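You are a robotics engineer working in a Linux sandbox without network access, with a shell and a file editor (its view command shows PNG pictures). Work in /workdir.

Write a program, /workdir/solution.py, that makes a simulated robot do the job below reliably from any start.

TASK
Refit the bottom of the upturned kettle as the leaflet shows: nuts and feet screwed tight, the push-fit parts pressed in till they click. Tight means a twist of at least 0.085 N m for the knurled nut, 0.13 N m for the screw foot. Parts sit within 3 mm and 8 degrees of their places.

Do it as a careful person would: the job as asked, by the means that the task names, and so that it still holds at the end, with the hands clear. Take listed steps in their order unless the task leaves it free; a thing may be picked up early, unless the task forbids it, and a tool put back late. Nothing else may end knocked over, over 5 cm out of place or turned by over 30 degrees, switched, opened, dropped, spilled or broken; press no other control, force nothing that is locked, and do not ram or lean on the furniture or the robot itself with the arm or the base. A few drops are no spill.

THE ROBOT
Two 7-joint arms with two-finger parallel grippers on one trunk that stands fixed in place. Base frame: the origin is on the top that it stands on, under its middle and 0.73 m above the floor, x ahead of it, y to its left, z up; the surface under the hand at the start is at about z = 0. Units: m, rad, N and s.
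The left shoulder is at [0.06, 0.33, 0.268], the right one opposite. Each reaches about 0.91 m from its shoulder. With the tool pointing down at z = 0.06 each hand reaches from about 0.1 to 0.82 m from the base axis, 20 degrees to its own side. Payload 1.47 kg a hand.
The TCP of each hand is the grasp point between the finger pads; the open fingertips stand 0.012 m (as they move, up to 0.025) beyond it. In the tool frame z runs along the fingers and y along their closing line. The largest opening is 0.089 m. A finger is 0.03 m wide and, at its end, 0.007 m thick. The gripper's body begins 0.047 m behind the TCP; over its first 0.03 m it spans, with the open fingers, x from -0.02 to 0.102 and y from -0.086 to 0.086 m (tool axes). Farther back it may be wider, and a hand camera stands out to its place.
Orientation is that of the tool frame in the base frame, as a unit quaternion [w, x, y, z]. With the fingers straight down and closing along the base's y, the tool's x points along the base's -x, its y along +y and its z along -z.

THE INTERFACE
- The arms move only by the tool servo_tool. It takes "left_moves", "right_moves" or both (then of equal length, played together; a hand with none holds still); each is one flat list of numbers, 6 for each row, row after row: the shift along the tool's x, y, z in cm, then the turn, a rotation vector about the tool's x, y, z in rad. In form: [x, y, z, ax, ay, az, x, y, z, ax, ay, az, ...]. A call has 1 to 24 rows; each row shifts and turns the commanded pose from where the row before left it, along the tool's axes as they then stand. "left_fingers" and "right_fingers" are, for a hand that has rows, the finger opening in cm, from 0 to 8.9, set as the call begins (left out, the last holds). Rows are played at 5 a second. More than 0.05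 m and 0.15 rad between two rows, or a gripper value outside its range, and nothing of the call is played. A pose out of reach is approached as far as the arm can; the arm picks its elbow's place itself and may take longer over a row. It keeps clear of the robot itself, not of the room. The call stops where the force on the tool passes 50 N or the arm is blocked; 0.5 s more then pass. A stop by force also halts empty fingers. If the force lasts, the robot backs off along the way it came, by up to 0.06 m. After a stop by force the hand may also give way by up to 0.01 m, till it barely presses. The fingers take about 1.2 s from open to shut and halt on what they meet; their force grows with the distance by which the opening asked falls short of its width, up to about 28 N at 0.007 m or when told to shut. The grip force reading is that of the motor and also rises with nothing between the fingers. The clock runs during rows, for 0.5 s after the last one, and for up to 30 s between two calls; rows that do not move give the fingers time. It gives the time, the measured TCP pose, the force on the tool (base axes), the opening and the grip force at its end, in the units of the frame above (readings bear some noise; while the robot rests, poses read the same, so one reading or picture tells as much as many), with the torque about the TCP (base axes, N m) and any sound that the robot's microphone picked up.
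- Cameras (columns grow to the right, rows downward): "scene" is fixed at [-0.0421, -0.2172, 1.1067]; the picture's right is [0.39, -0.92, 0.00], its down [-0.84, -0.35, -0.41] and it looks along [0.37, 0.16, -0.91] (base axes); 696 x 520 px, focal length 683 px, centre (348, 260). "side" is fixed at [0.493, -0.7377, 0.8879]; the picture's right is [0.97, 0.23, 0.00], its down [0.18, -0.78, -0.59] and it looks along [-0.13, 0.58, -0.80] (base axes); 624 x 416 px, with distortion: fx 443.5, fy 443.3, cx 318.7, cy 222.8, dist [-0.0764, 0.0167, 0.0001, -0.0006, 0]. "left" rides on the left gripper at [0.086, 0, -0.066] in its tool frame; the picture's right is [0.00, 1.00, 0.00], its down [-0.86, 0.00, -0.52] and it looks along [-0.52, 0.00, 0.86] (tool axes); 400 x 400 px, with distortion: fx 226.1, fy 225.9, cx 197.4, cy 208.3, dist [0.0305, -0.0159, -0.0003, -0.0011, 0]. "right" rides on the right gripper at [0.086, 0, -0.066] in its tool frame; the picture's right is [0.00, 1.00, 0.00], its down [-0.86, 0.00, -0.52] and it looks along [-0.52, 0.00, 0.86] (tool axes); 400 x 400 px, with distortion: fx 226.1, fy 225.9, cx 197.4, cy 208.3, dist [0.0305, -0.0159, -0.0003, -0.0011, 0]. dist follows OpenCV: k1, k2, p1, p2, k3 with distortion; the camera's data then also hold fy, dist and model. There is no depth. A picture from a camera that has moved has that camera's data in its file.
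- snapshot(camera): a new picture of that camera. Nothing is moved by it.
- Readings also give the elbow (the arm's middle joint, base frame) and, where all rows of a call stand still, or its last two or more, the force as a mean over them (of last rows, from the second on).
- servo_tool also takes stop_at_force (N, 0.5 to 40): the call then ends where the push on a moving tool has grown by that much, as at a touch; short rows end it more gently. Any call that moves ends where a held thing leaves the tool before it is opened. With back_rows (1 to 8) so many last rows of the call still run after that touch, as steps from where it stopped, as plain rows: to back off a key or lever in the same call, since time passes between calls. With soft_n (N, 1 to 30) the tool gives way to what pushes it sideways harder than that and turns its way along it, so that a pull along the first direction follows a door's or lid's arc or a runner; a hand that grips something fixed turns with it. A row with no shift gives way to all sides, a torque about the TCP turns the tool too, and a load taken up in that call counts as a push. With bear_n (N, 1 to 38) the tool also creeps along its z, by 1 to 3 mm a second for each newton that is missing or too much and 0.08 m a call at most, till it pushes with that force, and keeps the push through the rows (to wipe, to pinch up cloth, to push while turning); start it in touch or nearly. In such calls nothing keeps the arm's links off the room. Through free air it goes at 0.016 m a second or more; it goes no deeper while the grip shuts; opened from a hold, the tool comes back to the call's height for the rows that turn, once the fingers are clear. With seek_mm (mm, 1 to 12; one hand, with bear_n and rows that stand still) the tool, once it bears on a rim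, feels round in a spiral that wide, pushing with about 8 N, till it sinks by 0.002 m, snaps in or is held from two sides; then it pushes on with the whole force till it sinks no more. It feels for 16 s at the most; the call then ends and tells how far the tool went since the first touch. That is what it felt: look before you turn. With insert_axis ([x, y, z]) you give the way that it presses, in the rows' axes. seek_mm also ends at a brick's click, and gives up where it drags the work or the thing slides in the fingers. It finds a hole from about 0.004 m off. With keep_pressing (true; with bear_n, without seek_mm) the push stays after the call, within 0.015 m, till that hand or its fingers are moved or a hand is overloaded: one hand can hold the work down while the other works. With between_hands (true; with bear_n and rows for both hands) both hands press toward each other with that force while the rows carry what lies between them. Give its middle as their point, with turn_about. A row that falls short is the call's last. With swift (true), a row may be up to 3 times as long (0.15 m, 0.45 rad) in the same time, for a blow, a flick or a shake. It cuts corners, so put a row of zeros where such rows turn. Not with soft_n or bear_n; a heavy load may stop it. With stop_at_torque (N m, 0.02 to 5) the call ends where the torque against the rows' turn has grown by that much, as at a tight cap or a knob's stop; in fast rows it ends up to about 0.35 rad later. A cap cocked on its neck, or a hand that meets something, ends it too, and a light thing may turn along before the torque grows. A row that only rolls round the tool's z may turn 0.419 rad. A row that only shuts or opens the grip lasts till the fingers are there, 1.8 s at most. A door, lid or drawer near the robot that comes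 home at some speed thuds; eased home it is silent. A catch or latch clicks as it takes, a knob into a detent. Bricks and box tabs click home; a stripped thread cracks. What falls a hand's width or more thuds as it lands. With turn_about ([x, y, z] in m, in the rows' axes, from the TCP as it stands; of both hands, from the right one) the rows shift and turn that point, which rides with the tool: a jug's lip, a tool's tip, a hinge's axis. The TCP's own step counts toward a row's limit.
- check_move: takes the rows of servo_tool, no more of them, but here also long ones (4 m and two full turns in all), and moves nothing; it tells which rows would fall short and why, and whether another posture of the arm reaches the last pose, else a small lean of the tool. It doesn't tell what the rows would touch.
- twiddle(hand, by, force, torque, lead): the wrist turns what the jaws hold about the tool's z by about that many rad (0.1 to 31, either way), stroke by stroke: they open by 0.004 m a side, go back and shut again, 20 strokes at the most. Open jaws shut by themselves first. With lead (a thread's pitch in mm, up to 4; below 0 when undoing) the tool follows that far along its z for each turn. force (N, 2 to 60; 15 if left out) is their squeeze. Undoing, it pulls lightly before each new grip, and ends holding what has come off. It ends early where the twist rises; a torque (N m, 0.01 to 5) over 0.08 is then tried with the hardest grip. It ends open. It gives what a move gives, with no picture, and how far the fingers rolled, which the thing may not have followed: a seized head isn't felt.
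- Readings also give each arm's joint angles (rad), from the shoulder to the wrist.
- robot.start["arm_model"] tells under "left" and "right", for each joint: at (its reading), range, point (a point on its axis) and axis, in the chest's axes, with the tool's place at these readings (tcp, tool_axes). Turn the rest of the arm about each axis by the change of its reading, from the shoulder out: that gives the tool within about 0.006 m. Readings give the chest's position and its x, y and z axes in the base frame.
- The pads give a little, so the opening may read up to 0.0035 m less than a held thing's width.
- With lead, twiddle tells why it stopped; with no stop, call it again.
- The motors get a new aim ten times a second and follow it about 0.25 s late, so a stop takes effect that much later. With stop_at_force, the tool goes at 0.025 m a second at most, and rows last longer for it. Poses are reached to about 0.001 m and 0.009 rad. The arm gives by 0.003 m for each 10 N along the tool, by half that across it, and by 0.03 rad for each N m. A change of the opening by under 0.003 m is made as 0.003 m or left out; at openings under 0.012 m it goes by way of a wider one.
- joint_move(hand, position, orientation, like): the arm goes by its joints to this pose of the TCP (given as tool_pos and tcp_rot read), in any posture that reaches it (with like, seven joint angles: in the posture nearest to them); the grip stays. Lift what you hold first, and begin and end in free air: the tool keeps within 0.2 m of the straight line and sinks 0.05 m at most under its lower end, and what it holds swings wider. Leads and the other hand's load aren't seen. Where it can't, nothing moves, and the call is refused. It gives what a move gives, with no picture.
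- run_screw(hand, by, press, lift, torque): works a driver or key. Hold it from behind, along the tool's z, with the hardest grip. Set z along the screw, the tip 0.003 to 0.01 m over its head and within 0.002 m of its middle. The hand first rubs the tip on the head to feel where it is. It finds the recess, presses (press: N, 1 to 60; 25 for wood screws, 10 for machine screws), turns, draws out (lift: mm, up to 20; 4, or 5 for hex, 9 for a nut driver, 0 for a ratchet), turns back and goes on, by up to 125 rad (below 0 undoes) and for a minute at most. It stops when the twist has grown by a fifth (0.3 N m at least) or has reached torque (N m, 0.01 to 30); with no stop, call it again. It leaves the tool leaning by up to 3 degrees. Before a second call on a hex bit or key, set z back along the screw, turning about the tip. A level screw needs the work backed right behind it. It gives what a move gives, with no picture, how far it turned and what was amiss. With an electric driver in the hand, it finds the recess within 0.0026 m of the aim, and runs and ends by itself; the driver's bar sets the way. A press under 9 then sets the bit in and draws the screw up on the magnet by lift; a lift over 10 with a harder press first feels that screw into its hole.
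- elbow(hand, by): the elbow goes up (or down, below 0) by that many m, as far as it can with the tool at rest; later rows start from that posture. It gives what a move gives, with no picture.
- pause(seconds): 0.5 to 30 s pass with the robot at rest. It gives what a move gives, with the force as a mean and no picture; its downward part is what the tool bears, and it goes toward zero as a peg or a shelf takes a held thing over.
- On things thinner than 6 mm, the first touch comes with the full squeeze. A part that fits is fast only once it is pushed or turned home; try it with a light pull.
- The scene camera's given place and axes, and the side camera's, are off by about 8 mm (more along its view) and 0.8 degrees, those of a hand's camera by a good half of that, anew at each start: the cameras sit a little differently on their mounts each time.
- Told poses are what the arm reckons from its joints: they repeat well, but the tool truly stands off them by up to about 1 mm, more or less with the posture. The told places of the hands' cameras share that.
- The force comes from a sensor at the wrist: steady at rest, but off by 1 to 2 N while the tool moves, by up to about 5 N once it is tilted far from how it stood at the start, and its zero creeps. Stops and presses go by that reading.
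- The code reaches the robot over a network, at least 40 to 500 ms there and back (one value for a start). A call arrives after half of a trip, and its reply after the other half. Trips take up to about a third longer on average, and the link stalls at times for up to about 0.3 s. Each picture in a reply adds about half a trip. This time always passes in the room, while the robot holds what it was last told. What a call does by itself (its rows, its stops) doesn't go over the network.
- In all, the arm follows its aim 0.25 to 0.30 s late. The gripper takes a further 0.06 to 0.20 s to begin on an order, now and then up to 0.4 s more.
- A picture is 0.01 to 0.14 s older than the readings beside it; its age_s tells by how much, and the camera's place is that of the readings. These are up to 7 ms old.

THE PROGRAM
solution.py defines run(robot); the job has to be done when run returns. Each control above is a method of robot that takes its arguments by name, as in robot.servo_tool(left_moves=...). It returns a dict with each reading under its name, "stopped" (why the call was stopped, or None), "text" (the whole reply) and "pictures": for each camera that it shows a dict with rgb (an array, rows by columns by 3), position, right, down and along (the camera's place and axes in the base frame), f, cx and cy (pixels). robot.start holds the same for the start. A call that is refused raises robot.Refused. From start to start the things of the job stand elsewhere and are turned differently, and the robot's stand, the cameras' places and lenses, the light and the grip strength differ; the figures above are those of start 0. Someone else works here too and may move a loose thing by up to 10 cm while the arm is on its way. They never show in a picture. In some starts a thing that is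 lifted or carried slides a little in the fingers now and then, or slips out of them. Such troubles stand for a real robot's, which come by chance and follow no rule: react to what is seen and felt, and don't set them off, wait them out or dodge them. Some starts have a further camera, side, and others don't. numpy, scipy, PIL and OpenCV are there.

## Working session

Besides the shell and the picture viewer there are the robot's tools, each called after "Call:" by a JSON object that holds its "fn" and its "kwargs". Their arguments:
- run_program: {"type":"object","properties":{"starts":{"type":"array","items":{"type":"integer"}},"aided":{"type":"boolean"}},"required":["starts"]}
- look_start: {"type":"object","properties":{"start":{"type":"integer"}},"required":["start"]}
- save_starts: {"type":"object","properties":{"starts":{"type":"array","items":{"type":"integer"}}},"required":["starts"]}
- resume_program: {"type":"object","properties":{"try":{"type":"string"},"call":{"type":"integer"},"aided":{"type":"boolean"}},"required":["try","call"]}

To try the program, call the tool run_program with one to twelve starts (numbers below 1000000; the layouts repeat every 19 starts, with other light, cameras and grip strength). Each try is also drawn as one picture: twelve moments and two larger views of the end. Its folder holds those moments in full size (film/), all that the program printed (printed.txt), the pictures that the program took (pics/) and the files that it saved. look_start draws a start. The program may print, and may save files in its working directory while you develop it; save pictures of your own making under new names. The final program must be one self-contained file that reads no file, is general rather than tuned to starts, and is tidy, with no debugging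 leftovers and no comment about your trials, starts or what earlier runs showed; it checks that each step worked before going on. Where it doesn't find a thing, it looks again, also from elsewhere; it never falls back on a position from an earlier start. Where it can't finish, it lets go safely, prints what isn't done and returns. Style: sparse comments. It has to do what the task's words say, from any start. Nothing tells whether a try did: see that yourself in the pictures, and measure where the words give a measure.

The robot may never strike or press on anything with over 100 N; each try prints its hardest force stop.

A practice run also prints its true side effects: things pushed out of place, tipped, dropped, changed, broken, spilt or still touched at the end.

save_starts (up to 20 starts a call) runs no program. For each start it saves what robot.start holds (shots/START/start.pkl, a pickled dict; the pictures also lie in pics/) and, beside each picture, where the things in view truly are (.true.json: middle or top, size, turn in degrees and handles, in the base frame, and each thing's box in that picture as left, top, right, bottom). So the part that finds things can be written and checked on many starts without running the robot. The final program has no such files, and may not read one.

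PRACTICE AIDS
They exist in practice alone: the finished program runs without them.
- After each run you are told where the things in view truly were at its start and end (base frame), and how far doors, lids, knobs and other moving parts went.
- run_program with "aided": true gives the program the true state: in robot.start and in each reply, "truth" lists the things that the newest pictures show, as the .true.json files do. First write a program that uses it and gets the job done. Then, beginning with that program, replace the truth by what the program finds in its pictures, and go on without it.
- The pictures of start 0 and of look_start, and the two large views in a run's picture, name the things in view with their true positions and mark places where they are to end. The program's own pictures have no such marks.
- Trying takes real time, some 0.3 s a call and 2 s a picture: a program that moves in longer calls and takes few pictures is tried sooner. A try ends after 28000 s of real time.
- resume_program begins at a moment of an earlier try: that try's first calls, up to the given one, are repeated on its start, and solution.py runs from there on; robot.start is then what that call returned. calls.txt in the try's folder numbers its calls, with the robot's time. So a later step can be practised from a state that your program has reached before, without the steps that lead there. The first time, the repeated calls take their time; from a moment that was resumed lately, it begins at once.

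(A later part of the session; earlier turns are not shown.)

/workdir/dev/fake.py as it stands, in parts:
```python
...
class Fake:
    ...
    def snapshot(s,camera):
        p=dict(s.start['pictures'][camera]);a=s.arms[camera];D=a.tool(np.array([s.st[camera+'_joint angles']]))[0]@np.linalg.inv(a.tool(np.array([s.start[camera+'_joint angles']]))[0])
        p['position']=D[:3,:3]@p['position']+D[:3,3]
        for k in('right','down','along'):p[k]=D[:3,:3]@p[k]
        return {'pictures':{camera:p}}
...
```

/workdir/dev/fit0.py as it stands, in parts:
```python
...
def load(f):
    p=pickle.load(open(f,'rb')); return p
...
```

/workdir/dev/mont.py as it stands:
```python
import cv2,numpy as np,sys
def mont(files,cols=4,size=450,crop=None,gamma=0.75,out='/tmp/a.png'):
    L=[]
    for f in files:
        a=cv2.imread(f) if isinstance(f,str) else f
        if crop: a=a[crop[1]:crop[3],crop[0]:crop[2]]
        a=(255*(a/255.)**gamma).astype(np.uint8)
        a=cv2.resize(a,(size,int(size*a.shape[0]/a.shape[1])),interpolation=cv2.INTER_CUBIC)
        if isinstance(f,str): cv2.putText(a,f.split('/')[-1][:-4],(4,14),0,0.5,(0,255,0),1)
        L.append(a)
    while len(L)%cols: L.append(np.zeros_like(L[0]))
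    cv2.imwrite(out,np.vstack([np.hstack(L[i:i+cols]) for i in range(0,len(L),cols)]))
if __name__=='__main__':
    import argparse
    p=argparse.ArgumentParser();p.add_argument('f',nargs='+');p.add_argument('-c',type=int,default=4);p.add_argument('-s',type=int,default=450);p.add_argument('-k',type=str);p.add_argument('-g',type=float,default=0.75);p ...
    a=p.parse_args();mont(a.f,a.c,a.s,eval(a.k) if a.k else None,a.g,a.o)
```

View /workdir/runs/077_start204/film.png

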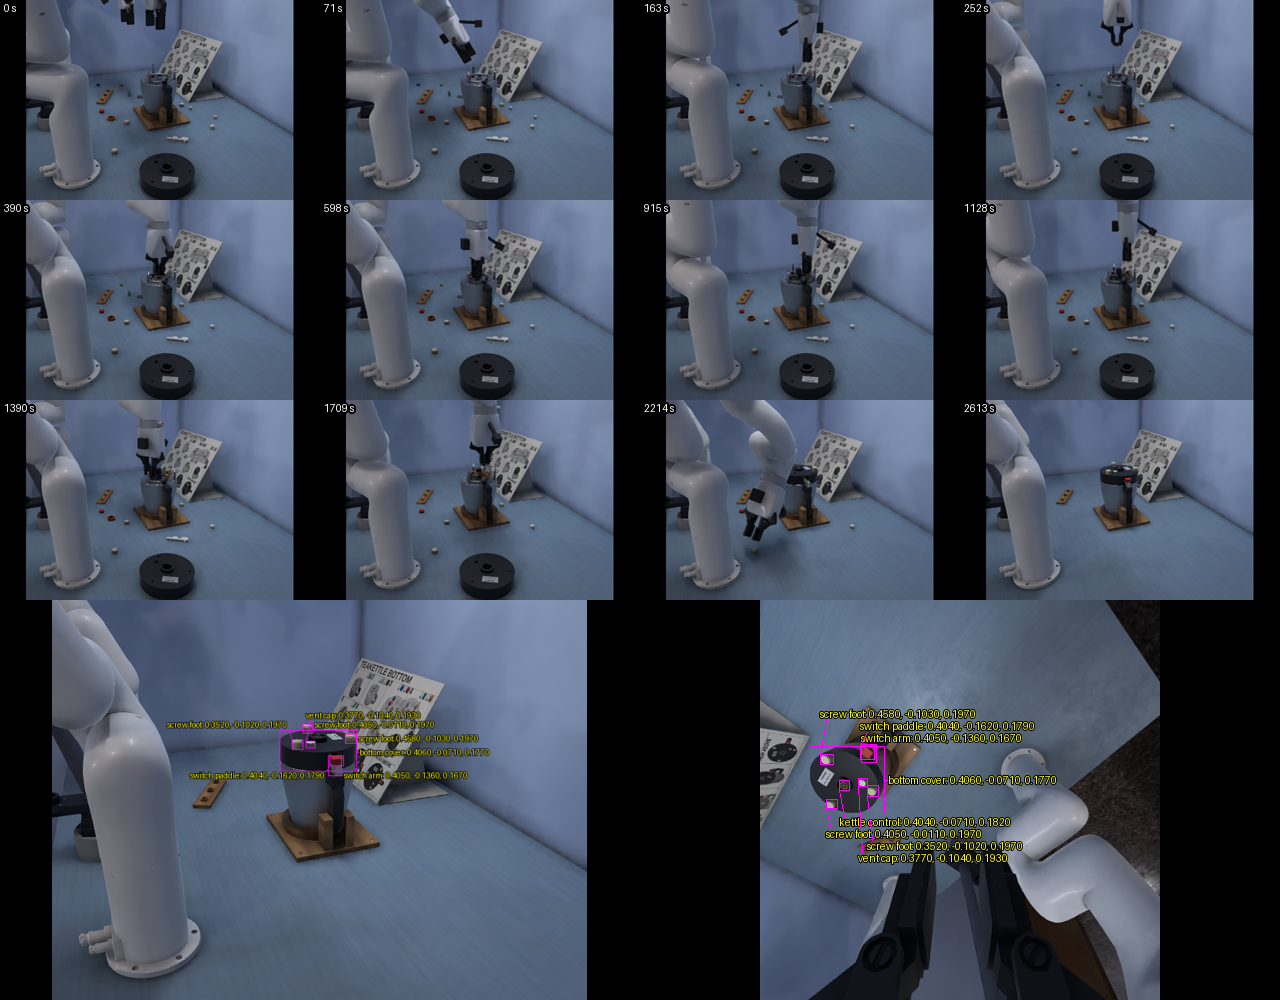

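```bash
cd /workdir && grep -l "blocked" runs/*/printed.txt runs/*/log.txt 2>/dev/null | tr '\n' ' '; echo; grep -H "blocked" runs/*/log.txt | grep STOPPED | cut -c1-330 | tail -12; cat dev/src/b_arm.py
```

```text
runs/002_start0/printed.txt runs/003_start0/printed.txt runs/006_start0/printed.txt runs/077_start204/printed.txt 


# ---------------------------------------------------------------- the robot's body

CAMERA = np.array([0.086, 0.0, -0.066])
PAD = 15.5 * MM

# Balls round the links with the arm straight up: link, ahead, outward, up, radius.
LINKS = np.array([
    (0, 0, 0, 20, 64), (0, 0, 0, 95, 56), (0, 0, 0, 165, 56), (1, 0, 0, 225, 56), (1, 0, 0, 272, 58),
    (2, 0, -80, 275, 58), (2, 0, -80, 365, 58), (2, 0, -20, 385, 55), (2, 0, 0, 450, 50),
    (3, 10, -10, 505, 52), (3, 52, -30, 561, 56),
    (4, 52, 55, 561, 54), (4, 5, 55, 605, 54), (4, -30, 55, 635, 54),
    (4, -25, 0, 650, 50), (4, -25, 0, 705, 48), (4, -25, 0, 755, 48),
    (5, -25, 45, 805, 40), (5, -25, 72, 855, 40), (5, -25, 72, 905, 46),
    (6, -25, 0, 903, 50), (6, -65, 0, 903, 50), (6, -101, 0, 880, 50), (6, -101, 0, 935, 48), (6, -101, 0, 985, 44)])


def fingertip(opening):
    """How far the fingertips stand beyond the TCP."""
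    swing = 0.035465 - (0.0889 - opening) / 2
    return np.sqrt(0.055 ** 2 - swing ** 2) - 0.03004


def finger_balls(opening, fine=True):
    tip, gap = fingertip(opening) / MM, opening / 2 / MM
    if fine:
        rows = [(x, gap + y, tip - z, 1) for x in np.linspace(-14.5, 14.5, 7)
                for y, z in ((1, 1), (6, 1), (1, 6), (6, 6), (1, 12), (13, 12), (1, 19), (13, 19), (13, 27), (13, 36))]
    else:
        rows = [(x, gap + y, tip - z, r) for x in (-9, 9) for y, z, r in ((4, 6, 9), (7, 20, 11), (7, 36, 11))]
    return np.array([(x, s * y, z, r) for s in (-1, 1) for x, y, z, r in rows]) * MM


def palm_balls(opening):
    gap = opening / 2 / MM
    rows = [(0, s * y, z, r) for s in (-1, 1) for y, z, r in ((gap + 12, -28, 19), (gap * 0.7 + 33, -46, 22), (gap * 0.8 + 30, -66, 22))]
    rows += [(x, y, z, 17) for x in (-17, 17) for y in (-34, 0, 34) for z in (-63, -95, -130)]
    rows += [(93, 0, -80, 20), (70, 0, -99, 12), (48, 0, -114, 12), (0, 0, -150, 45)]
    rows += [(-46, y, z, 15) for y in (-10, 10) for z in (-93, -108)]
    return np.array(rows) * MM


class Arm:
    def __init__(self, name, start):
        model = start["arm_model"][name]
        self.name = name
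        self.side = 1 if name == "left" else -1
        chest = np.array(start["chest position"])
        self.zero = np.array(model["at"])
        self.low, self.high = np.array(model["range"]).T
        self.pivots = np.array(model["point"]) + chest
        self.axes = np.array(model["axis"]) / size(np.array(model["axis"]))[:, None]
        self.rest = at(*(np.array(model["tcp"]) + chest))
        self.rest[:3, :3] = Rotation.from_matrix(np.array(model["tool_axes"]).T).as_matrix()
        self.skews = np.array([np.cross(np.eye(3), axis) for axis in self.axes])
        self.base = self.pivots[0] * (1, 1, 0)
        upright = self.chain(np.zeros((1, 7)))[0]
        self.balls = np.array([carry(inv(upright[link]), self.base + np.array([x, self.side * y, z]) * MM)
                               for link, x, y, z, _ in LINKS])
        self.radii = LINKS[:, 4] * MM
        self.lens = np.eye(4)
        self.load = np.zeros((0, 4))
        self.q = self.pose = self.opening = self.force = self.torque = self.parking = self.held = None

    def hold(self, thing):
        """Notes what is between the fingers, with its pose in the tool's frame."""
        self.held, rims = thing, [np.zeros((0, 3))]
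        for prism in thing.kind.body[thing.kind.body[:, 7] == 0] if thing else []:
            rim = outline(prism, 0.02)[0][::1 if prism[2] > 0.02 else 3]
            rims += [carry(thing.pose, np.c_[rim, np.full(len(rim), z)]) for z in prism[5:7]]
        self.load = np.insert(np.vstack(rims), 3, 3 * MM, axis=1)

    def chain(self, Q):
        angle = (Q - self.zero)[..., None, None]
        steps = np.tile(np.eye(4), (len(Q), 7, 1, 1))
        R = np.eye(3) + np.sin(angle) * self.skews + (1 - np.cos(angle)) * (self.skews @ self.skews)
        steps[..., :3, :3] = R
        steps[..., :3, 3] = self.pivots - (R @ self.pivots[..., None])[..., 0]
        out = np.tile(np.eye(4), (len(Q), 8, 1, 1))
        for i in range(7):
            out[:, i + 1] = out[:, i] @ steps[:, i]
        return out

    def tool(self, Q):
        return self.chain(Q)[:, 7] @ self.rest

    def link_centres(self, chain):
        T = chain[:, LINKS[:, 0]]
        return (T[..., :3, :3] @ self.balls[..., None])[..., 0] + T[..., :3, 3]

    def solve(self, goals, seeds, rounds=14):
        """Joint angles for tool poses, keeping each seed's upper-arm twist; also which of them are good."""
        Q = np.array(seeds, float)
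        free = [0, 1, 3, 4, 5]
        for _ in range(rounds):
            chain = self.chain(Q)
            T = chain[:, 7] @ self.rest
            z = T[:, :3, 2]
            error = np.c_[goals[:, :3, 3] - T[:, :3, 3], 0.3 * (goals[:, :3, 2] - z)]
            joints = chain[:, free]
            axes = (joints[..., :3, :3] @ self.axes[free, :, None])[..., 0]
            pivots = (joints[..., :3, :3] @ self.pivots[free, :, None])[..., 0] + joints[..., :3, 3]
            J = np.concatenate([np.cross(axes, T[:, None, :3, 3] - pivots), 0.3 * np.cross(axes, z[:, None])], -1)
            step = np.linalg.solve(J @ J.transpose(0, 2, 1) + 2e-5 * np.eye(5), J @ error[..., None])[..., 0]
            Q[:, free] += step * np.minimum(1, 0.6 / (np.abs(step).max(1, keepdims=True) + 1e-9))
            Q[:, [0, 4]] = wrap(Q[:, [0, 4]])
            Q[:, :6] = np.clip(Q[:, :6], self.low[:6], self.high[:6])
        T = self.tool(Q)
        roll = np.arctan2((goals[:, :3, 0] * T[:, :3, 1]).sum(1), (goals[:, :3, 0] * T[:, :3, 0]).sum(1))
        Q[:, 6] = wrap(Q[:, 6] - self.side * roll)
        exact = (size(goals[:, :3, 3] - T[:, :3, 3]) < 0.5 * MM) & (size(goals[:, :3, 2] - T[:, :3, 2]) < 0.003)
        return Q, exact & (self.slack(Q) > 0.04)

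    def slack(self, Q):
        return np.minimum(Q - self.low, self.high - Q).min(-1)

    def seeds(self, goal):
        reach = goal[:3, 3] - 0.2 * goal[:3, 2] - self.base
        bearing = -self.side * np.arctan2(reach[1], reach[0])
        wrists = [(0, 1.0)] if goal[2, 2] < -0.95 else [(0, 1.0), (0, -0.7), (1.3, 0.9), (-1.3, 0.9)]
        return [(bearing - twist, -0.2, twist, 2.2, roll, bend, 0)
                for twist in (0, 0.35, 0.7, 1.1, -0.4, -0.9) for roll, bend in wrists]
```

```bash
cd /workdir && sed -n 28,120p dev/src/h_scene.py; cat dev/res.py; ls dev dev/tools
```

```text
class Scene(Body):
    """What is known of the room, the kettle and the parts, and the looking that keeps it up to date."""

    def __init__(self, robot):
        super().__init__(robot)
        self.kettle = None
        self.leaflet = None
        self.sought = None
        self.refuted = []
        self.upset = set()
        self.walls = []
        self.loose = []
        self.fitted = []
        x, y = np.mgrid[0:0.8:0.02, -0.56:0.57:0.02]
        self.cells = np.c_[x.ravel(), y.ravel(), 0 * x.ravel()]
        self.seen = np.zeros(len(self.cells), bool)
        self.bare = np.zeros(len(self.cells), bool)

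    def solids(self):
        return [(self.kettle, KETTLE_HULL), LOW_THINGS] + [thing.solid for thing in self.known(COVER)]

    def known(self, kind):
        return sorted([thing for thing in self.loose if thing.kind is kind], key=lambda thing: -thing.trust)

    def assembly(self):
        """The kettle's top with the parts fitted so far, as one shape."""
        kinds = [step.kind for step in self.fitted]
        covered = COVER in kinds
        shown = self.fitted[kinds.index(SWITCH_ARM):] if covered else self.fitted
        bodies = [step.kind.body + np.r_[step.seat[:2, 3], 0, 0, 0, step.seat[2, 3], step.seat[2, 3], 0] for step in shown[::-1]]
        return np.vstack(bodies + [KETTLE[[0, -3, -2, -1]] if covered else KETTLE])

    def arm_solids(self):
        out = []
        for arm in self.arms:
            centres = arm.link_centres(arm.chain(arm.q[None]))[0] / MM
            out.append((at(), shape(*[disc(2 * r, max(z - r, 0), z + r, x, y) for (x, y, z), r in zip(centres, LINKS[:, 4])], disc(140, 0, 14, *arm.base[:2] / MM))))
        return out

    def view(self, arm, picture):
        view = View(picture, arm.lens, hand_solids(arm))
        view.arm, view.tool = arm, arm.pose
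        view.robot = self.arm_solids() + [(self.other(arm).pose, shape(slab(150, 180, -160, 25, 35)))]
        view.held = [(arm.pose @ arm.held.pose, arm.held.kind.body)] if arm.held else []
        arm.last_view = view
        return view

    def look(self, arm):
        self.call("pause", seconds=0.5)
        reply = self.robot.snapshot(camera=arm.name)
        keep(self, arm, reply)  # DEV
        return self.view(arm, reply["pictures"][arm.name])

    def go(self, arm, goal, posture=None):
        self.park(self.other(arm))
        self.travel(arm, goal, posture)

    def map_room(self, views, margin):
        masks = [~view.shadow(view.screens + view.robot + [(self.kettle, KETTLE_BULK)], int(4 + margin / MM)) for view in views]
        self.leaflet = spot_leaflet(views[:4], masks[:4])
        face = self.leaflet @ LEAFLET_LEAN
        self.walls = spot_walls(views, [mask & ~view.shadow([(face, LEAFLET)], 6) for view, mask in zip(views, masks)], self.leaflet)
        extra = margin / MM
        self.room = CAMERA_STAND + [
            (face, shape(slab(60, 436 + 2 * extra, 0, 308 + extra, 27 - extra))), (self.leaflet, shape(slab(140, 436, 0, 130, 140))),
            *[(wall, shape(slab(1000, 4000, 0, 2000, 485 - extra))) for wall in self.walls]]
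        self.plan_parking()

    def get_bearings(self):
        """Finds the kettle and the room from where the hands stand, then learns where the cameras sit."""
        views = [self.view(arm, self.robot.start["pictures"][arm.name]) for arm in self.arms]
        for arm in self.arms:
            q = np.r_[arm.q[:6], wrap(arm.q[6] + 80 * DEG)]
            q[6] = np.clip(q[6], arm.low[6] + 0.1, arm.high[6] - 0.1)
            self.swing(arm, q, arm.pose @ inv(arm.tool(arm.q[None])[0]) @ arm.tool(q[None])[0])
            views.append(self.look(arm))
        fits = []
        for view in views[1], views[0], views[3], views[2]:
            fits.append(spot_kettle(view))
            if fits[-1][1] > 0.6:
                break
        pose, agree = max(fits, key=lambda fit: fit[1])
        if agree < 0.3:
            raise Trouble("the kettle is not to be seen")
        self.kettle = at(*pose[:2, 3], KETTLE_TOP, heading(pose))
        self.map_room(views, 0.018)
        for arm in self.arms:
            views += self.calibrate(arm)
        for view in views:
            view.pose = view.told @ view.arm.lens
        self.map_room(views, 0.0)
        return views

"""res.py RUN n 'body of work(self)' : builds solution.py to resume from picture n of a run."""
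import sys,pickle,base64,zlib,glob,re
run,n,body=sys.argv[1],int(sys.argv[2]),sys.argv[3]
p=pickle.load(open(f'/workdir/runs/{run}/v{n:03d}.pkl','rb'))
blob=base64.b64encode(zlib.compress(pickle.dumps((p['scene'],p['hand'],p['state'],pickle.load(open(f'/workdir/runs/{run}/model.pkl','rb')))))).decode()
src=''.join(open(f).read() for f in sorted(glob.glob('/workdir/dev/src/*.py')))+open('/workdir/dev/x_keep.py').read()
src+=f'''
import base64
SC, HAND, STATE, MODEL = pickle.loads(zlib.decompress(base64.b64decode("{blob}")))
KN = {{k.name: k for k in KINDS + [COVER]}}
_run = run
def run(robot):
    class R:
        Refused = robot.Refused
        start = {{**STATE, **robot.start, 'arm_model': MODEL}}
        def __getattr__(self, name): return getattr(robot, name)
    _run(R())
def work(self):
    b, sc = self, SC
    b.kettle, b.leaflet, b.walls, b.room, b.bare = sc['kettle'], sc['leaflet'], sc['walls'], sc['room'], sc['bare']
    b.fitted = STEPS[:sc['fitted']]; b.loose = [Thing(KN[k], T, t) for k, T, t in sc['loose']]
    for a, q in zip(b.arms, sc['parking']): a.lens = sc['lens'][a.name]; a.parking = q
    arm = b.arms[HAND == 'right']; step = STEPS[min(sc['fitted'], 17)]
    if sc['held']: t = Thing(KN[sc['held'][0]], sc['held'][1], 1); t.width = sc['held'][2]; t.shown = t.pose; arm.hold(t)
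    self.look(self.other(arm)); self.look(arm)
'''+''.join('    '+l+'\n' for l in body.split('\n'))+'Fitter.work = work\n'
open('/workdir/solution.py','w').write(src);compile(src,'s','exec')
print([l for l in open(f'/workdir/runs/{run}/log.txt') if f'[v{n:03d}' in l])
dev:
b.sh
build.sh
c0.pkl
cal0.pkl
carve.py
ed.py
fake.py
final.sh
final_v1.py
final_v2.py
final_v3.py
fit0.py
geo.py
k0.pkl
k1.pkl
ket.pkl
lab.py
leaf.pkl
lib0.py
mont.py
ov.py
pfit.py
pr.sh
res.py
src
t1.py
t10.py
t11.py
t12.py
t2.py
t3.py
t4.py
t5.py
t6.py
t7.py
t8.py
t9.py
tools
vis.py
x1.py
x10.py
x11.py
x12.py
x13.py
x2.py
x3.py
x4.py
x5.py
x6.py
x7.py
x8.py
x9.py
x_common.py
x_keep.py
x_phys.py
x_probe.py
x_seal.py
x_tip.py

dev/tools:
b1.py
c1.py
c2.py
c3.py
c4.py
c5.py
c6.py
cl.sh
cs.py
d.py
d1.py
d2.py
d3.py
dc.py
dd.py
e.py
h1.py
h2.py
h3.py
h4.py
ins.sh
k1.py
k2.py
k3.py
k4.py
k5.py
lg.sh
m1.py
p1.py
p2.py
p3.py
q1.py
r1.py
r2.py
r3.py
r4.py
s1.py
s2.py
s3.py
seeks.py
sl.py
slips.py
t.py
t2.py
tt.py
z1.py
z2.py
z3.py
z4.py
```

```bash
cd /workdir && cat > /tmp/seq.py <<'E'
import glob, json, sys, numpy as np
d='runs/'+sys.argv[1]
calls=[l.split() for l in open(d+'/calls.txt')]
num=lambda p:int(p.split('/')[-1].split('_')[0])
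pics=[p for p in sorted(glob.glob(d+'/pics/*.json'),key=num) if num(p)>0]
k=0; s=''; t0=0
for c in calls:
    t=float(c[1]); name=c[3]
    if name=='snapshot':
        j=json.load(open(pics[k])); 
        import re
        s=re.sub(r's{4,}',lambda m:f's*{len(m.group())} ',s)
        print(c[0],int(t),pics[k].split('/')[-1][:-5],np.round(j['position'],2),s); k+=1; s=''
    elif name=='joint_move': s+=f'J{c[0]}({t-t0:.1f}) '
    elif name=='servo_tool': s+='s'
    t0=t
E
python3 /tmp/seq.py 077_start204 | sed 's/  */ /g' | head -125; sed -n 21,62p dev/src/j_job.py
```

```text
3 4 003_left [0.34 0.09 0.42] J1(2.5) 
6 9 007_right [ 0.36 -0.02 0.43] J4(2.9) 
10 25 012_left [ 0.36 -0.15 0.32] J7(12.0) J8(2.8) 
14 35 017_left [ 0.4 -0.06 0.35] J11(5.3) J12(2.8) 
18 46 022_left [ 0.32 -0.02 0.32] J15(6.7) J16(2.2) 
21 53 026_left [ 0.44 -0.12 0.39] J19(5.4) 
25 62 031_right [0.41 0.03 0.32] J22(4.0) J23(2.3) 
29 71 037_right [ 0.41 -0.07 0.35] J26(3.4) J27(3.5) 
33 77 042_right [ 0.36 -0.15 0.32] J30(3.4) J31(1.3) 
36 87 046_right [ 0.35 -0.04 0.39] J34(8.3) 
41 115 053_right [ 0.54 -0.13 0.15] sJ38(2.8) J39(2.0) 
46 125 059_right [ 0.54 -0.13 0.1 ] sss
51 133 065_right [ 0.37 -0.03 0.31] sJ48(2.7) J49(1.6) 
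54 137 068_right [ 0.37 -0.03 0.29] s
68 160 085_right [ 0.37 -0.03 0.32] s*11 
73 169 091_right [ 0.51 -0. 0.15] sJ70(2.6) J71(1.7) 
79 180 098_right [ 0.51 -0. 0.1 ] s*4 
84 188 104_right [0.37 0.01 0.31] sJ81(2.1) J82(2.2) 
87 192 107_right [0.37 0.02 0.29] s
110 224 133_right [0.37 0.02 0.31] s*20 
115 233 139_left [0.58 0.17 0.15] sJ112(2.3) J113(2.8) 
123 247 148_left [0.59 0.17 0.1 ] s*6 
128 255 154_left [ 0.38 -0.15 0.31] sJ125(3.0) J126(2.3) 
131 259 157_left [ 0.39 -0.15 0.27] s
144 279 171_left [ 0.39 -0.15 0.31] s*10 
150 291 178_right [0.2 0.38 0.18] sJ146(2.3) J147(2.9) J148(2.3) 
155 304 184_right [0.23 0.34 0.19] sJ152(4.5) J153(3.2) 
166 330 196_right [0.3 0.23 0.09] s*7 J163(8.9) J164(2.8) 
178 351 210_left [0.21 0.1 0.15] s*7 J174(1.5) J175(2.4) J176(2.9) 
184 361 216_left [0.21 0.1 0.1 ] s*4 
189 371 222_left [ 0.42 -0.13 0.32] sJ186(3.2) J187(2.8) 
192 376 225_left [ 0.42 -0.13 0.27] s
208 399 242_left [ 0.42 -0.13 0.32] s*13 
213 409 247_left [0.57 0.05 0.15] sJ210(2.7) J211(2.5) 
224 433 259_left [0.44 0.12 0.15] s*7 J221(5.7) J222(2.5) 
236 456 272_right [0.44 0.21 0.19] s*7 J232(3.4) J233(2.5) J234(2.5) 
247 483 284_right [0.28 0.19 0.08] s*7 J244(6.2) J245(4.6) 
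261 507 299_left [ 0.28 -0.03 0.15] s*8 J256(1.3) J257(2.7) J258(2.9) J259(1.3) 
266 516 305_left [ 0.28 -0.03 0.1 ] sss
271 526 310_left [ 0.48 -0.04 0.33] sJ268(2.6) J269(2.6) 
274 530 313_left [ 0.48 -0.03 0.27] s
291 554 331_left [ 0.48 -0.03 0.33] s*14 
296 562 336_left [0.43 0.19 0.16] sJ293(2.2) J294(1.6) 
304 575 345_left [0.43 0.19 0.11] s*6 
309 583 350_left [ 0.47 -0.1 0.32] sJ306(2.9) J307(1.5) 
312 587 353_left [ 0.47 -0.09 0.29] s
334 617 376_left [ 0.47 -0.1 0.32] s*19 
340 629 382_right [0.31 0.13 0.11] sJ336(2.5) J337(2.6) J338(2.0) 
351 650 394_right [0.36 0.2 0.11] s*7 J348(4.1) J349(2.7) 
365 673 409_left [0.29 0.1 0.19] s*8 J360(1.3) J361(2.3) J362(3.2) J363(1.3) 
376 694 420_left [0.46 0.13 0.08] s*7 J373(3.1) J374(4.4) 
387 713 432_right [0.38 0.27 0.15] s*6 J383(2.4) J384(1.8) J385(2.2) 
393 722 438_right [0.38 0.27 0.1 ] s*4 
398 730 443_right [ 0.5 -0.05 0.32] sJ395(1.9) J396(2.4) 
401 735 446_right [ 0.5 -0.06 0.28] s
417 768 463_right [ 0.5 -0.06 0.32] s*13 
422 777 468_right [0.5 0.14 0.16] sJ419(2.4) J420(2.2) 
427 786 474_right [0.5 0.14 0.11] sss
432 794 479_right [ 0.46 -0.01 0.33] sJ429(2.4) J430(1.6) 
435 798 482_right [ 0.46 -0.01 0.3 ] s
449 819 496_right [ 0.46 -0.01 0.33] s*11 
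452 824 500_right [0.36 0.4 0.14] J450(3.2) 
460 836 508_right [0.36 0.4 0.1 ] s*6 
465 845 513_right [ 0.51 -0.11 0.32] sJ462(3.5) J463(1.4) 
468 849 516_right [ 0.51 -0.11 0.29] s
618 1125 671_right [ 0.51 -0.11 0.32] s*147 
623 1135 677_left [0.54 0.25 0.14] sJ620(2.5) J621(3.0) 
628 1143 682_left [0.54 0.25 0.09] sss
633 1150 687_left [ 0.45 -0.11 0.32] sJ630(2.1) J631(1.4) 
636 1154 690_left [ 0.45 -0.11 0.28] s
772 1410 830_left [ 0.45 -0.04 0.32] s*133 
778 1419 836_left [ 0.3 -0.02 0.14] sJ774(1.5) J775(1.8) J776(1.5) 
784 1428 842_left [ 0.3 -0.02 0.1 ] s*4 
789 1436 847_left [0.41 0.02 0.32] sJ786(2.5) J787(1.9) 
792 1440 850_left [0.41 0.02 0.3 ] s
807 1463 866_left [0.41 0.02 0.32] s*11 J805(1.2) 
852 1527 911_left [0.4 0.02 0.33] s*41 
855 1531 914_left [0.4 0.02 0.32] s
860 1539 919_left [ 0.44 -0.2 0.15] sJ857(2.2) J858(1.9) 
867 1553 927_right [ 0.46 -0.32 0.14] sJ862(1.5) J863(2.2) J864(1.9) J865(3.1) 
876 1574 936_right [0.47 0.16 0.14] s*5 J873(6.0) J874(2.1) 
890 1599 950_left [0.38 0.18 0.18] s*8 J885(1.8) J886(2.4) J887(3.3) J888(1.4) 
899 1624 960_left [0.41 0.26 0.18] s*4 J895(3.8) J896(3.4) J897(7.0) 
910 1641 971_left [0.42 0.24 0.19] s*8 J908(1.5) 
914 1647 975_left [0.41 0.26 0.18] sJ912(1.3) 
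925 1670 986_left [0.52 0.35 0.09] s*7 J922(5.2) J923(2.1) 
938 1693 999_right [0.53 0.2 0.15] s*8 J934(2.5) J935(2.7) J936(3.1) 
943 1702 1004_right [0.53 0.2 0.1 ] sss
948 1710 1010_right [ 0.41 -0.21 0.32] sJ945(2.7) J946(1.5) 
951 1714 1013_right [ 0.4 -0.21 0.27] s
967 1754 1029_right [ 0.4 -0.21 0.32] s*13 
970 1761 1032_right [ 0.49 -0.09 0.33] J968(5.5) 
974 1768 1036_right [ 0.23 -0.5 0.18] sJ972(2.9) 
982 1782 1044_right [ 0.22 -0.51 0.13] s*6 
987 1791 1049_right [ 0.49 -0.09 0.34] sJ984(3.3) J985(1.5) 
997 1807 1060_right [ 0.49 -0.09 0.34] s*7 
1002 1816 1065_right [ 0.62 -0.08 0.11] sJ999(2.2) J1000(1.8) 
1013 1838 1076_right [ 0.56 -0.34 0.11] s*7 J1010(4.3) J1011(1.5) 
1023 1854 1086_right [ 0.55 -0.34 0.14] s*7 J1021(1.9) 
1030 1865 1093_right [ 0.54 -0.34 0.09] s*5 
1035 1873 1098_right [0.46 0.05 0.34] sJ1032(2.2) J1033(2.2) 
1038 1877 1101_right [0.46 0.05 0.3 ] s
1094 2004 1159_right [0.32 0.02 0.33] s*53 
1100 2015 1165_right [ 0.18 -0.08 0.15] sJ1096(2.5) J1097(2.1) J1098(2.2) 
1108 2027 1173_right [ 0.18 -0.08 0.1 ] s*6 
1113 2036 1178_right [ 0.5 -0.02 0.34] sJ1110(3.3) J1111(1.9) 
1116 2040 1181_right [ 0.5 -0.02 0.31] s
1121 2049 1186_right [ 0.6 -0.32 0.15] sJ1118(2.3) J1119(2.6) 
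1133 2070 1198_right [ 0.52 -0.31 0.18] s*8 J1130(3.1) J1131(1.2) 
1137 2077 1202_right [ 0.48 -0.27 0.14] sJ1135(1.7) 
1142 2086 1207_right [ 0.48 -0.27 0.1 ] sss
1147 2094 1212_right [ 0.37 -0.1 0.33] sJ1144(1.6) J1145(2.7) 
1150 2099 1215_right [ 0.37 -0.1 0.31] s
1189 2197 1255_right [ 0.49 -0.18 0.33] s*36 
1194 2214 1261_right [ 0.27 -0.22 0.09] sJ1191(2.4) J1192(1.9) 
1198 2224 1265_right [ 0.18 -0.27 0.19] sJ1196(4.2) 
1209 2258 1276_right [ 0.38 -0.33 0.18] s*8 J1207(4.3) 
1219 2273 1286_right [ 0.32 -0.3 0.15] s*6 J1216(1.5) J1217(1.8) 
1227 2285 1294_right [ 0.32 -0.3 0.1 ] s*6 
1232 2293 1299_right [ 0.27 -0.1 0.33] sJ1229(2.4) J1230(1.5) 
1235 2296 1302_right [ 0.27 -0.1 0.31] s
1278 2399 1346_right [ 0.34 -0.18 0.34] s*40 
1283 2407 1351_right [0.27 0.01 0.15] sJ1280(1.8) J1281(2.1) 
1289 2417 1357_right [0.27 0.01 0.1 ] s*4 
1294 2426 1362_right [ 0.4 -0.24 0.32] sJ1291(3.0) J1292(2.4) 
    def take(self, step):
        """Ends with the step's part held upright from above."""
        thing, watcher, shifts, looks, hovers = None, None, 0, 0, 0
        for _ in range(24):
            self.stay = 1.5 * max(hovers, 1)
            if thing is None:
                thing, watcher = self.find(step.kind, self.last_place), None
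            self.last_place, thing.shifts = thing.middle, shifts
            unsure = thing.doubtful or not (thing.upright or thing.evidence or thing.expected)
            plan = None if unsure else self.plan_grasp(thing, step)
            looks = looks + 1 if plan is None and not unsure else looks
            if looks > 2:
                self.dismiss(thing)
                raise Trouble("no way to take the %s" % thing.kind.name)
            if plan is None:
                watcher = self.look_round(thing)
                thing = self.examine(watcher, thing)
                continue
            arm, grasp, self.plan = plan.arm, plan.tag, plan
            note("plan", step.kind.name, arm.name, "cost", round(plan.cost, 2), round(grasp.cost, 2), "lean", round(np.arccos(min(1, -plan.goal[2, 2])) / DEG), "final" if grasp.lay is None else grasp.lay[2, :3].round(1), (thing.middle / MM).round(1), thing.pose[2, :3].round(2))  # DEV
            if step.kind is COVER and grasp.lay is None and not self.measured_from(grasp.onward):
                self.measure_kettle(grasp.onward)
                watcher = None
            if abs(arm.opening - plan.opening) > 0.002:
                self.fingers(arm, plan.opening)
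            if watcher is not arm or not self.stands_at(arm, plan.hover):
                self.go(arm, plan.hover, plan.posture)
                thing, watcher, hovers = self.examine(arm, thing), arm, hovers + 1
                continue
            self.stay, hovers = 1.5, 0
            self.close_on(plan, thing)
            self.slide(arm, plan.hover)
            self.check_hold(arm)
            if grasp.lay is None:
                return arm
            if thing.open_above:
                arm = self.hand_over(arm, step)
            shifts += size(grasp.lay[2, :3] - thing.pose[2, :3]) < 0.1 and not thing.propped
            thing, watcher = self.put(arm, step, grasp.lay), None
        raise Trouble("the %s does not come right" % step.kind.name)

    def measured_from(self, plan):
```

```bash
cd /workdir && for n in 950 960 971 975 986; do cat runs/077_start204/pics/${n}_left.json | cut -c1-150; echo; done; cat > solution.py <<'E'
import pickle
def run(robot):
    s = robot.start
    print(s["text"][:1500])
    pickle.dump({k: v for k, v in s.items() if k != "pictures"}, open("state.pkl", "wb"))
    for camera in "scene", "side", "left", "right":
        try:
            robot.snapshot(camera=camera)
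        except robot.Refused as e:
            print(camera, e)
E
```

```text
{"position": [0.3845, 0.1768, 0.1828], "right": [0.8487, -0.5289, 0.0018], "down": [-0.4623, -0.7434, -0.4834], "along": [0.257, 0.4095, -0.8754], "f"

{"position": [0.413, 0.2553, 0.1829], "right": [0.8652, 0.5014, 0.0067], "down": [0.443, -0.7581, -0.4786], "along": [-0.2348, 0.4171, -0.878], "f": 2

{"position": [0.4225, 0.2398, 0.1901], "right": [0.866, 0.5, 0.0018], "down": [0.4858, -0.8404, -0.2401], "along": [-0.1186, 0.2089, -0.9707], "f": 22

{"position": [0.4135, 0.2566, 0.1821], "right": [0.8547, 0.5192, -0.0015], "down": [0.455, -0.7506, -0.4791], "along": [-0.2499, 0.4087, -0.8778], "f"

{"position": [0.5235, 0.3511, 0.0905], "right": [0.867, -0.4984, -0.0001], "down": [-0.2443, -0.4253, 0.8715], "along": [-0.4344, -0.7555, -0.4904], "
```

Call:
{"fn": "resume_program", "kwargs": {"try": "077_start204", "call": 897}}

```text
start 204: the program ran to its end; ended at 1625 s after 4 calls; force stops 0; side effects: kb lever is still touched; picture: runs/078_start204/film.png
truly, at the start (base frame, m): thermal cut-out middle [0.542, 0.242, 0.007], turned 29.0 degrees; kettle control middle [0.415, 0.12, 0.015], turned 57.0 degrees; ceramic spacer middle [0.548, -0.078, 0.007], turned -73.0 degrees; ceramic spacer middle [0.6, -0.188, 0.007], turned -110.0 degrees; steam pipe middle [0.345, 0.166, 0.013], turned -102.0 degrees; coupler seal middle [0.214, -0.042, 0.006], turned -25.0 degrees; bottom cover middle [0.283, -0.444, 0.022], turned 151.0 degrees; knurled nut middle [0.451, 0.272, 0.006], turned -164.0 degrees; knurled nut middle [0.343, 0.315, 0.006], turned 43.0 degrees; red link middle [0.514, 0.121, 0.006], turned -45.0 degrees; blue link middle [0.228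, 0.367, 0.006], turned 13.0 degrees; pilot light middle [0.401, 0.056, 0.006], turned -38.0 degrees; switch arm middle [0.392, -0.277, 0.005], turned -32.0 degrees; switch paddle middle [0.191, 0.034, 0.006], turned 159.0 degrees; screw foot middle [0.262, -0.102, 0.007], turned -175.0 degrees; screw foot middle [0.529, -0.032, 0.007], turned 27.0 degrees
truly, at the end (base frame, m): thermal cut-out middle [0.406, -0.069, 0.161], turned -14.0 degrees; kettle control middle [0.405, -0.069, 0.182], turned 90.0 degrees; ceramic spacer middle [0.371, -0.069, 0.161], turned -109.0 degrees; steam pipe middle [0.385, -0.1, 0.167], turned -115.0 degrees; coupler seal middle [0.406, -0.069, 0.177], turned 48.0 degrees; bottom cover middle [0.283, -0.444, 0.022], turned 151.0 degrees; knurled nut middle [0.371, -0.069, 0.177], turned 178.0 degrees; knurled nut middle [0.441, -0.069, 0.177], turned -45.0 degrees; red link middle [0.391, -0.039, 0.166], turned 91.0 degrees; blue link middle [0.421, -0.039, 0.166], turned 91.0 degrees; pilot light middle [0.427, -0.1, 0.167], turned -53.0 degrees; switch arm middle [0.399, 0.28, 0.053], turned 30.0 degrees; switch paddle middle [0.191, 0.034, 0.006], turned 159.0 degrees; screw foot middle [0.262, -0.102, 0.007], turned -175.0 degrees; screw foot middle [0.529, -0.032, 0.007], turned 27.0 degrees; screw foot middle [0.178, -0.272, 0.007], turned 80.0 degrees
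time_s: 1622.7
left_tool_pos: [0.4071, 0.2677, 0.0747]
left_tcp_rot: [-0.431, 0.431, 0.752, 0.251]
left_ft_force: [0.6, -0.1, -1.0]
left_torque: [0.12, 0.12, 0.05]
left_gripper_width: 0.072
left_gripper_force: 27.1
left_joint angles: [0.867, 0.613, -0.407, 1.93, -0.307, 1.546, 2.677]
left_elbow: [0.21, 0.1849, 0.4802]
right_tool_pos: [0.286, -0.3301, 0.5844]
right_tcp_rot: [-0.015, 0.732, -0.681, 0.015]
right_ft_force: [0.0, -0.5, 0.4]
right_torque: [0.05, -0.02, -0.01]
right_gripper_width: 0.0309
right_gripper_force: 0.0
right_joint angles: [-0.024, -0.452, 0.01, 1.354, 0.007, 2.197, 1.489]
right_elbow: [-0.0209, -0.3278, 0.5538]
chest position: [0.0, -0.0001, 0.2679]
chest axes: [[1.0, -0.0001, 0.0], [0.0001, 1.0, 0.0], [0.0, 0.0, 1.0]]
hardest press of base, trunk or arm so far: 56 N
stops so far: 1
```

```bash
cd /workdir && cat > solution.py <<'E'
import pickle
def run(robot):
    s = robot.start
    print(s["stopped"])
    print(s["text"][:1500])
    pickle.dump({k: v for k, v in s.items() if k != "pictures"}, open("state.pkl", "wb"))
    for camera in "scene", "side", "left", "right":
        try:
            robot.snapshot(camera=camera)
        except robot.Refused as e:
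            print(camera, e)
E
ls runs/078_start204/pics
```

```text
960_scene.json
960_scene.png
961_side.json
961_side.png
962_left.json
962_left.png
963_right.json
963_right.png
```

Call:
{"fn": "resume_program", "kwargs": {"try": "077_start204", "call": 896}}

```text
start 204: the program ran to its end; ended at 1618 s after 4 calls; force stops 0; side effects: kb lever is still touched; picture: runs/079_start204/film.png
truly, at the start (base frame, m): thermal cut-out middle [0.542, 0.242, 0.007], turned 29.0 degrees; kettle control middle [0.415, 0.12, 0.015], turned 57.0 degrees; ceramic spacer middle [0.548, -0.078, 0.007], turned -73.0 degrees; ceramic spacer middle [0.6, -0.188, 0.007], turned -110.0 degrees; steam pipe middle [0.345, 0.166, 0.013], turned -102.0 degrees; coupler seal middle [0.214, -0.042, 0.006], turned -25.0 degrees; bottom cover middle [0.283, -0.444, 0.022], turned 151.0 degrees; knurled nut middle [0.451, 0.272, 0.006], turned -164.0 degrees; knurled nut middle [0.343, 0.315, 0.006], turned 43.0 degrees; red link middle [0.514, 0.121, 0.006], turned -45.0 degrees; blue link middle [0.228, 0.367, 0.006], turned 13.0 degrees; pilot light middle [0.401, 0.056, 0.006], turned -38.0 degrees; switch arm middle [0.392, -0.277, 0.005], turned -32.0 degrees; switch paddle middle [0.191, 0.034, 0.006], turned 159.0 degrees; screw foot middle [0.262, -0.102, 0.007], turned -175.0 degrees; screw foot middle [0.529, -0.032, 0.007], turned 27.0 degrees
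truly, at the end (base frame, m): thermal cut-out middle [0.406, -0.069, 0.161], turned -14.0 degrees; kettle control middle [0.405, -0.069, 0.182], turned 90.0 degrees; ceramic spacer middle [0.371, -0.069, 0.161], turned -109.0 degrees; steam pipe middle [0.385, -0.1, 0.167], turned -115.0 degrees; coupler seal middle [0.406, -0.069, 0.177], turned 48.0 degrees; bottom cover middle [0.283, -0.444, 0.022], turned 151.0 degrees; knurled nut middle [0.371, -0.069, 0.177], turned 178.0 degrees; knurled nut middle [0.441, -0.069, 0.177], turned -45.0 degrees; red link middle [0.391, -0.039, 0.166], turned 91.0 degrees; blue link middle [0.421, -0.039, 0.166], turned 91.0 degrees; pilot light middle [0.427, -0.1, 0.167], turned -53.0 degrees; switch arm middle [0.397, 0.224, 0.116], turned -62.0 degrees; switch paddle middle [0.191, 0.034, 0.006], turned 159.0 degrees; screw foot middle [0.262, -0.102, 0.007], turned -175.0 degrees; screw foot middle [0.529, -0.032, 0.007], turned 27.0 degrees; screw foot middle [0.178, -0.272, 0.007], turned 80.0 degrees
stopped (left hand): the arm was blocked (forearm on something outside); the commanded pose is now the measured one
time_s: 1615.7
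left_tool_pos: [0.3946, 0.2222, 0.1398]
left_tcp_rot: [-0.077, 0.93, 0.239, 0.268]
left_ft_force: [0.9, -0.3, -0.9]
left_torque: [0.05, 0.03, 0.04]
left_gripper_width: 0.072
left_gripper_force: 27.2
left_joint angles: [1.271, -0.534, -0.731, 2.773, -1.204, 0.927, 1.923]
left_elbow: [0.059, 0.4509, 0.5402]
right_tool_pos: [0.286, -0.3301, 0.5843]
right_tcp_rot: [-0.015, 0.732, -0.681, 0.015]
right_ft_force: [-0.2, -0.4, 0.4]
right_torque: [0.04, -0.04, 0.0]
right_gripper_width: 0.0309
right_gripper_force: 0.0
right_joint angles: [-0.024, -0.452, 0.01, 1.354, 0.007, 2.197, 1.489]
right_elbow: [-0.0209, -0.3268, 0.5548]
the left forearm leant on something, up to 57 N
chest position: [0.0, -0.0001, 0.2679]
chest axes: [[1.0, 0.0, 0.0], [0.0, 1.0, 0.0], [0.0, 0.0, 1.0]]
hardest press of base, trunk or arm so far: 56 N
stops so far: 1
stopped (left hand): the arm was blocked (forearm on something outside); the commanded pose is now the measured one
```

```bash
cd /workdir && cp dev/final_v3.py solution.py; python3 - <<'E'
import glob
from PIL import Image
ps=sorted(glob.glob('runs/079_start204/pics/*.png'))
print(ps)
W=Image.new('RGB',(696+624,520+400))
for p,xy in zip(ps,[(0,0),(696,0),(0,520),(400,520)]): W.paste(Image.open(p),xy)
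W.save('/tmp/b.png')
E
grep -n "def spot_walls" -A45 dev/src/f_find.py; cat dev/lab.py
```

```text
['runs/079_start204/pics/958_scene.png', 'runs/079_start204/pics/959_side.png', 'runs/079_start204/pics/960_left.png', 'runs/079_start204/pics/961_right.png']
166:def spot_walls(views, masks, leaflet):
167-    """The feet of the walls behind and beside the leaflet, x pointing into them."""
168-    walls = []
169-    for middle, width in (at(0.3), 0.7), (at(-0.25, 0.4, yaw=np.pi / 2), 0.4), (at(-0.25, -0.4, yaw=-np.pi / 2), 0.4):
170-        cells = level_cells(leaflet @ middle, 0.16, width)
171-        fields = np.zeros((2,) + cells.shape[:2], np.float32)
172-        for view, mask in zip(views, masks):
173-            pixels = view.project(cells)
174-            clear = sample(np.float32(mask), pixels) * view.holds(pixels)
175-            fields += [clear * grain(view, cells, 2.5).real, clear]
176-        found = []
177-        for yaw in np.arange(-4, 4.1, 0.5) * DEG:
178-            shear = np.float32([[1, 0, 0], [yaw, 1, -yaw * cells.shape[1] / 2]])
179-            line, count = (ndimage.uniform_filter1d(cv2.warpAffine(a, shear, a.shape[::-1]).sum(1), 5) for a in fields)
180-            line = line / (count + 60)
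181-            row = np.argmax(line > 0.8 * line.max())
182-            found.append((line.max(), leaflet @ middle @ at(row * CELL - 0.16, yaw=yaw)))
183-        walls.append(max(found, key=lambda wall: wall[0]))
184-    note("WALLS", [(round(float(s), 2), w[:2, 3].round(3), round(heading(w) / DEG, 1)) for s, w in walls])  # DEV
185-    return [pose for strength, pose in walls if strength > 0.3]
import os;os.environ.setdefault('OMP_NUM_THREADS','1');os.environ.setdefault('OPENBLAS_NUM_THREADS','1')
import glob,pickle,time,sys,json
for _f in sorted(glob.glob('/workdir/dev/src/*.py')): exec(compile(open(_f).read(),_f,'exec'))
sys.path.insert(0,'/workdir/dev')
from mont import mont
def load(f): return pickle.load(open(f,'rb'))
CAL0=dict(zip(('left','right'),load('/workdir/dev/cal0.pkl')))
class Snap: pass
def state(p):
    st=p['state'];h=min(('left','right'),key=lambda h:size(np.array(st[h+'_tool_pos'])-p['position']));a=Snap();w,x,y,z=st[h+'_tcp_rot']
    a.name=h;a.pose=at(*st[h+'_tool_pos']);a.pose[:3,:3]=Rotation.from_quat([x,y,z,w]).as_matrix();a.opening=min(st[h+'_gripper_width'],.0889);return a
def view0(f,cal=CAL0):
    p=load(f);a=state(p);v=View(p,cal[a.name],hand_solids(a));v.arm=a;return v
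def draw(v,items,zoom=3,crop=None,centre=None):
    im=cv2.resize(np.uint8(v.rgb[:,:,::-1]),None,fx=zoom,fy=zoom,interpolation=cv2.INTER_CUBIC);allp=[]
    for k,(pose,body) in enumerate(items):
        uv=v.project(carry(pose,shown_edges(v,body,pose,[o for j,o in enumerate(items) if j!=k])[0]));allp.append(uv)
        for u in uv: cv2.circle(im,tuple(int(a*16) for a in (u+.5)*zoom-.5),13,[(0,255,0),(0,255,255),(255,0,255)][k%3],-1,cv2.LINE_AA,4)
    if crop:
        if centre is None: centre=(allp[0].min(0)+allp[0].max(0))/2 if len(allp[0]) else (200,200)
        c=np.clip(centre,crop/2,400-crop/2).astype(int)-crop//2; im=im[c[1]*zoom:(c[1]+crop)*zoom,c[0]*zoom:(c[0]+crop)*zoom]
    return im
KET=at(0.40485,-0.12038,0.1547,-np.pi/2)
def show(T): return f'{(T[:3,3]*1000).round(2)} yaw {heading(T)/DEG:.2f}'
STARTS=list(range(19))+[19,22,27,1008,5003]
def sviews(i):
    s=load(f'/workdir/shots/{i}/start.pkl');out=[]
    for h in('left','right'):
        p=dict(s['pictures'][h]);p['state']=s;a=state(p);v=View(p,screens=hand_solids(a));v.arm=a;out.append(v)
    return out
def rview(run,n,lens=None):
    p=load(f'/workdir/runs/{run}/v{n:03d}.pkl');h=p['hand'];st=p['state']
    class R: pass
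    r=R();r.start=dict(st);r.start['arm_model']=ARM_MODEL(run)
    b=Scene(r);arm=b.arms[h=='right'];arm.lens=p['lens'] if lens is None else lens[h]
    v=b.view(arm,p);v.truth=p['truth'];v.body=b;return v
def ARM_MODEL(run):
    return load('/workdir/shots/0/start.pkl')['arm_model']
RUNS=[f'032_start{i}' for i in (3,4,5,7,8,10,12,14,15,16,17,18)]
def scene_of(run): return load(f'/workdir/runs/{run}/scene.pkl')
def nviews(run): return len(glob.glob(f'/workdir/runs/{run}/v*.pkl'))
def sv(run,n,sc=None):
    sc=sc or scene_of(run);v=rview(run,n,sc['lens']);b=v.body
    b.kettle,b.leaflet,b.walls,b.room=sc['kettle'],sc['leaflet'],sc['walls'],sc['room'];return v
def note(*a): print(*a) if os.environ.get('V') else None
def called(*a): pass
def keep(*a): pass
KN={k.name:k for k in KINDS+[COVER]}
np.set_printoptions(precision=3,suppress=True,linewidth=170)
def replay(run,n):
    """A Fitter as it stood at picture n, and that view."""
    p=load(f'/workdir/runs/{run}/v{n:03d}.pkl');sc=p['scene']
    class R: pass
    r=R();r.start=dict(p['state']);r.start['arm_model']=ARM_MODEL(run)
    f=f'/workdir/runs/{run}/model.pkl'
    if os.path.exists(f): r.start['arm_model']=load(f)
    b=Fitter(r);b.kettle,b.leaflet,b.walls,b.room,b.bare=sc['kettle'],sc['leaflet'],sc['walls'],sc['room'],sc['bare']
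    b.fitted=STEPS[:sc['fitted']];b.loose=[Thing(KN[k],T,t) for k,T,t in sc['loose']]
    for a,q in zip(b.arms,sc['parking']): a.lens=sc['lens'][a.name];a.parking=q
    arm=b.arms[p['hand']=='right']
    if sc['held']: t=Thing(KN[sc['held'][0]],sc['held'][1],1);t.width=sc['held'][2];arm.hold(t)
    v=b.view(arm,p);v.truth=p['truth'];return b,v
def tdesc(t): return f"{t.kind.name} {(t.middle*1000).round()} z{t.pose[2,:3].round(0)} {t.trust:.2f}"
```

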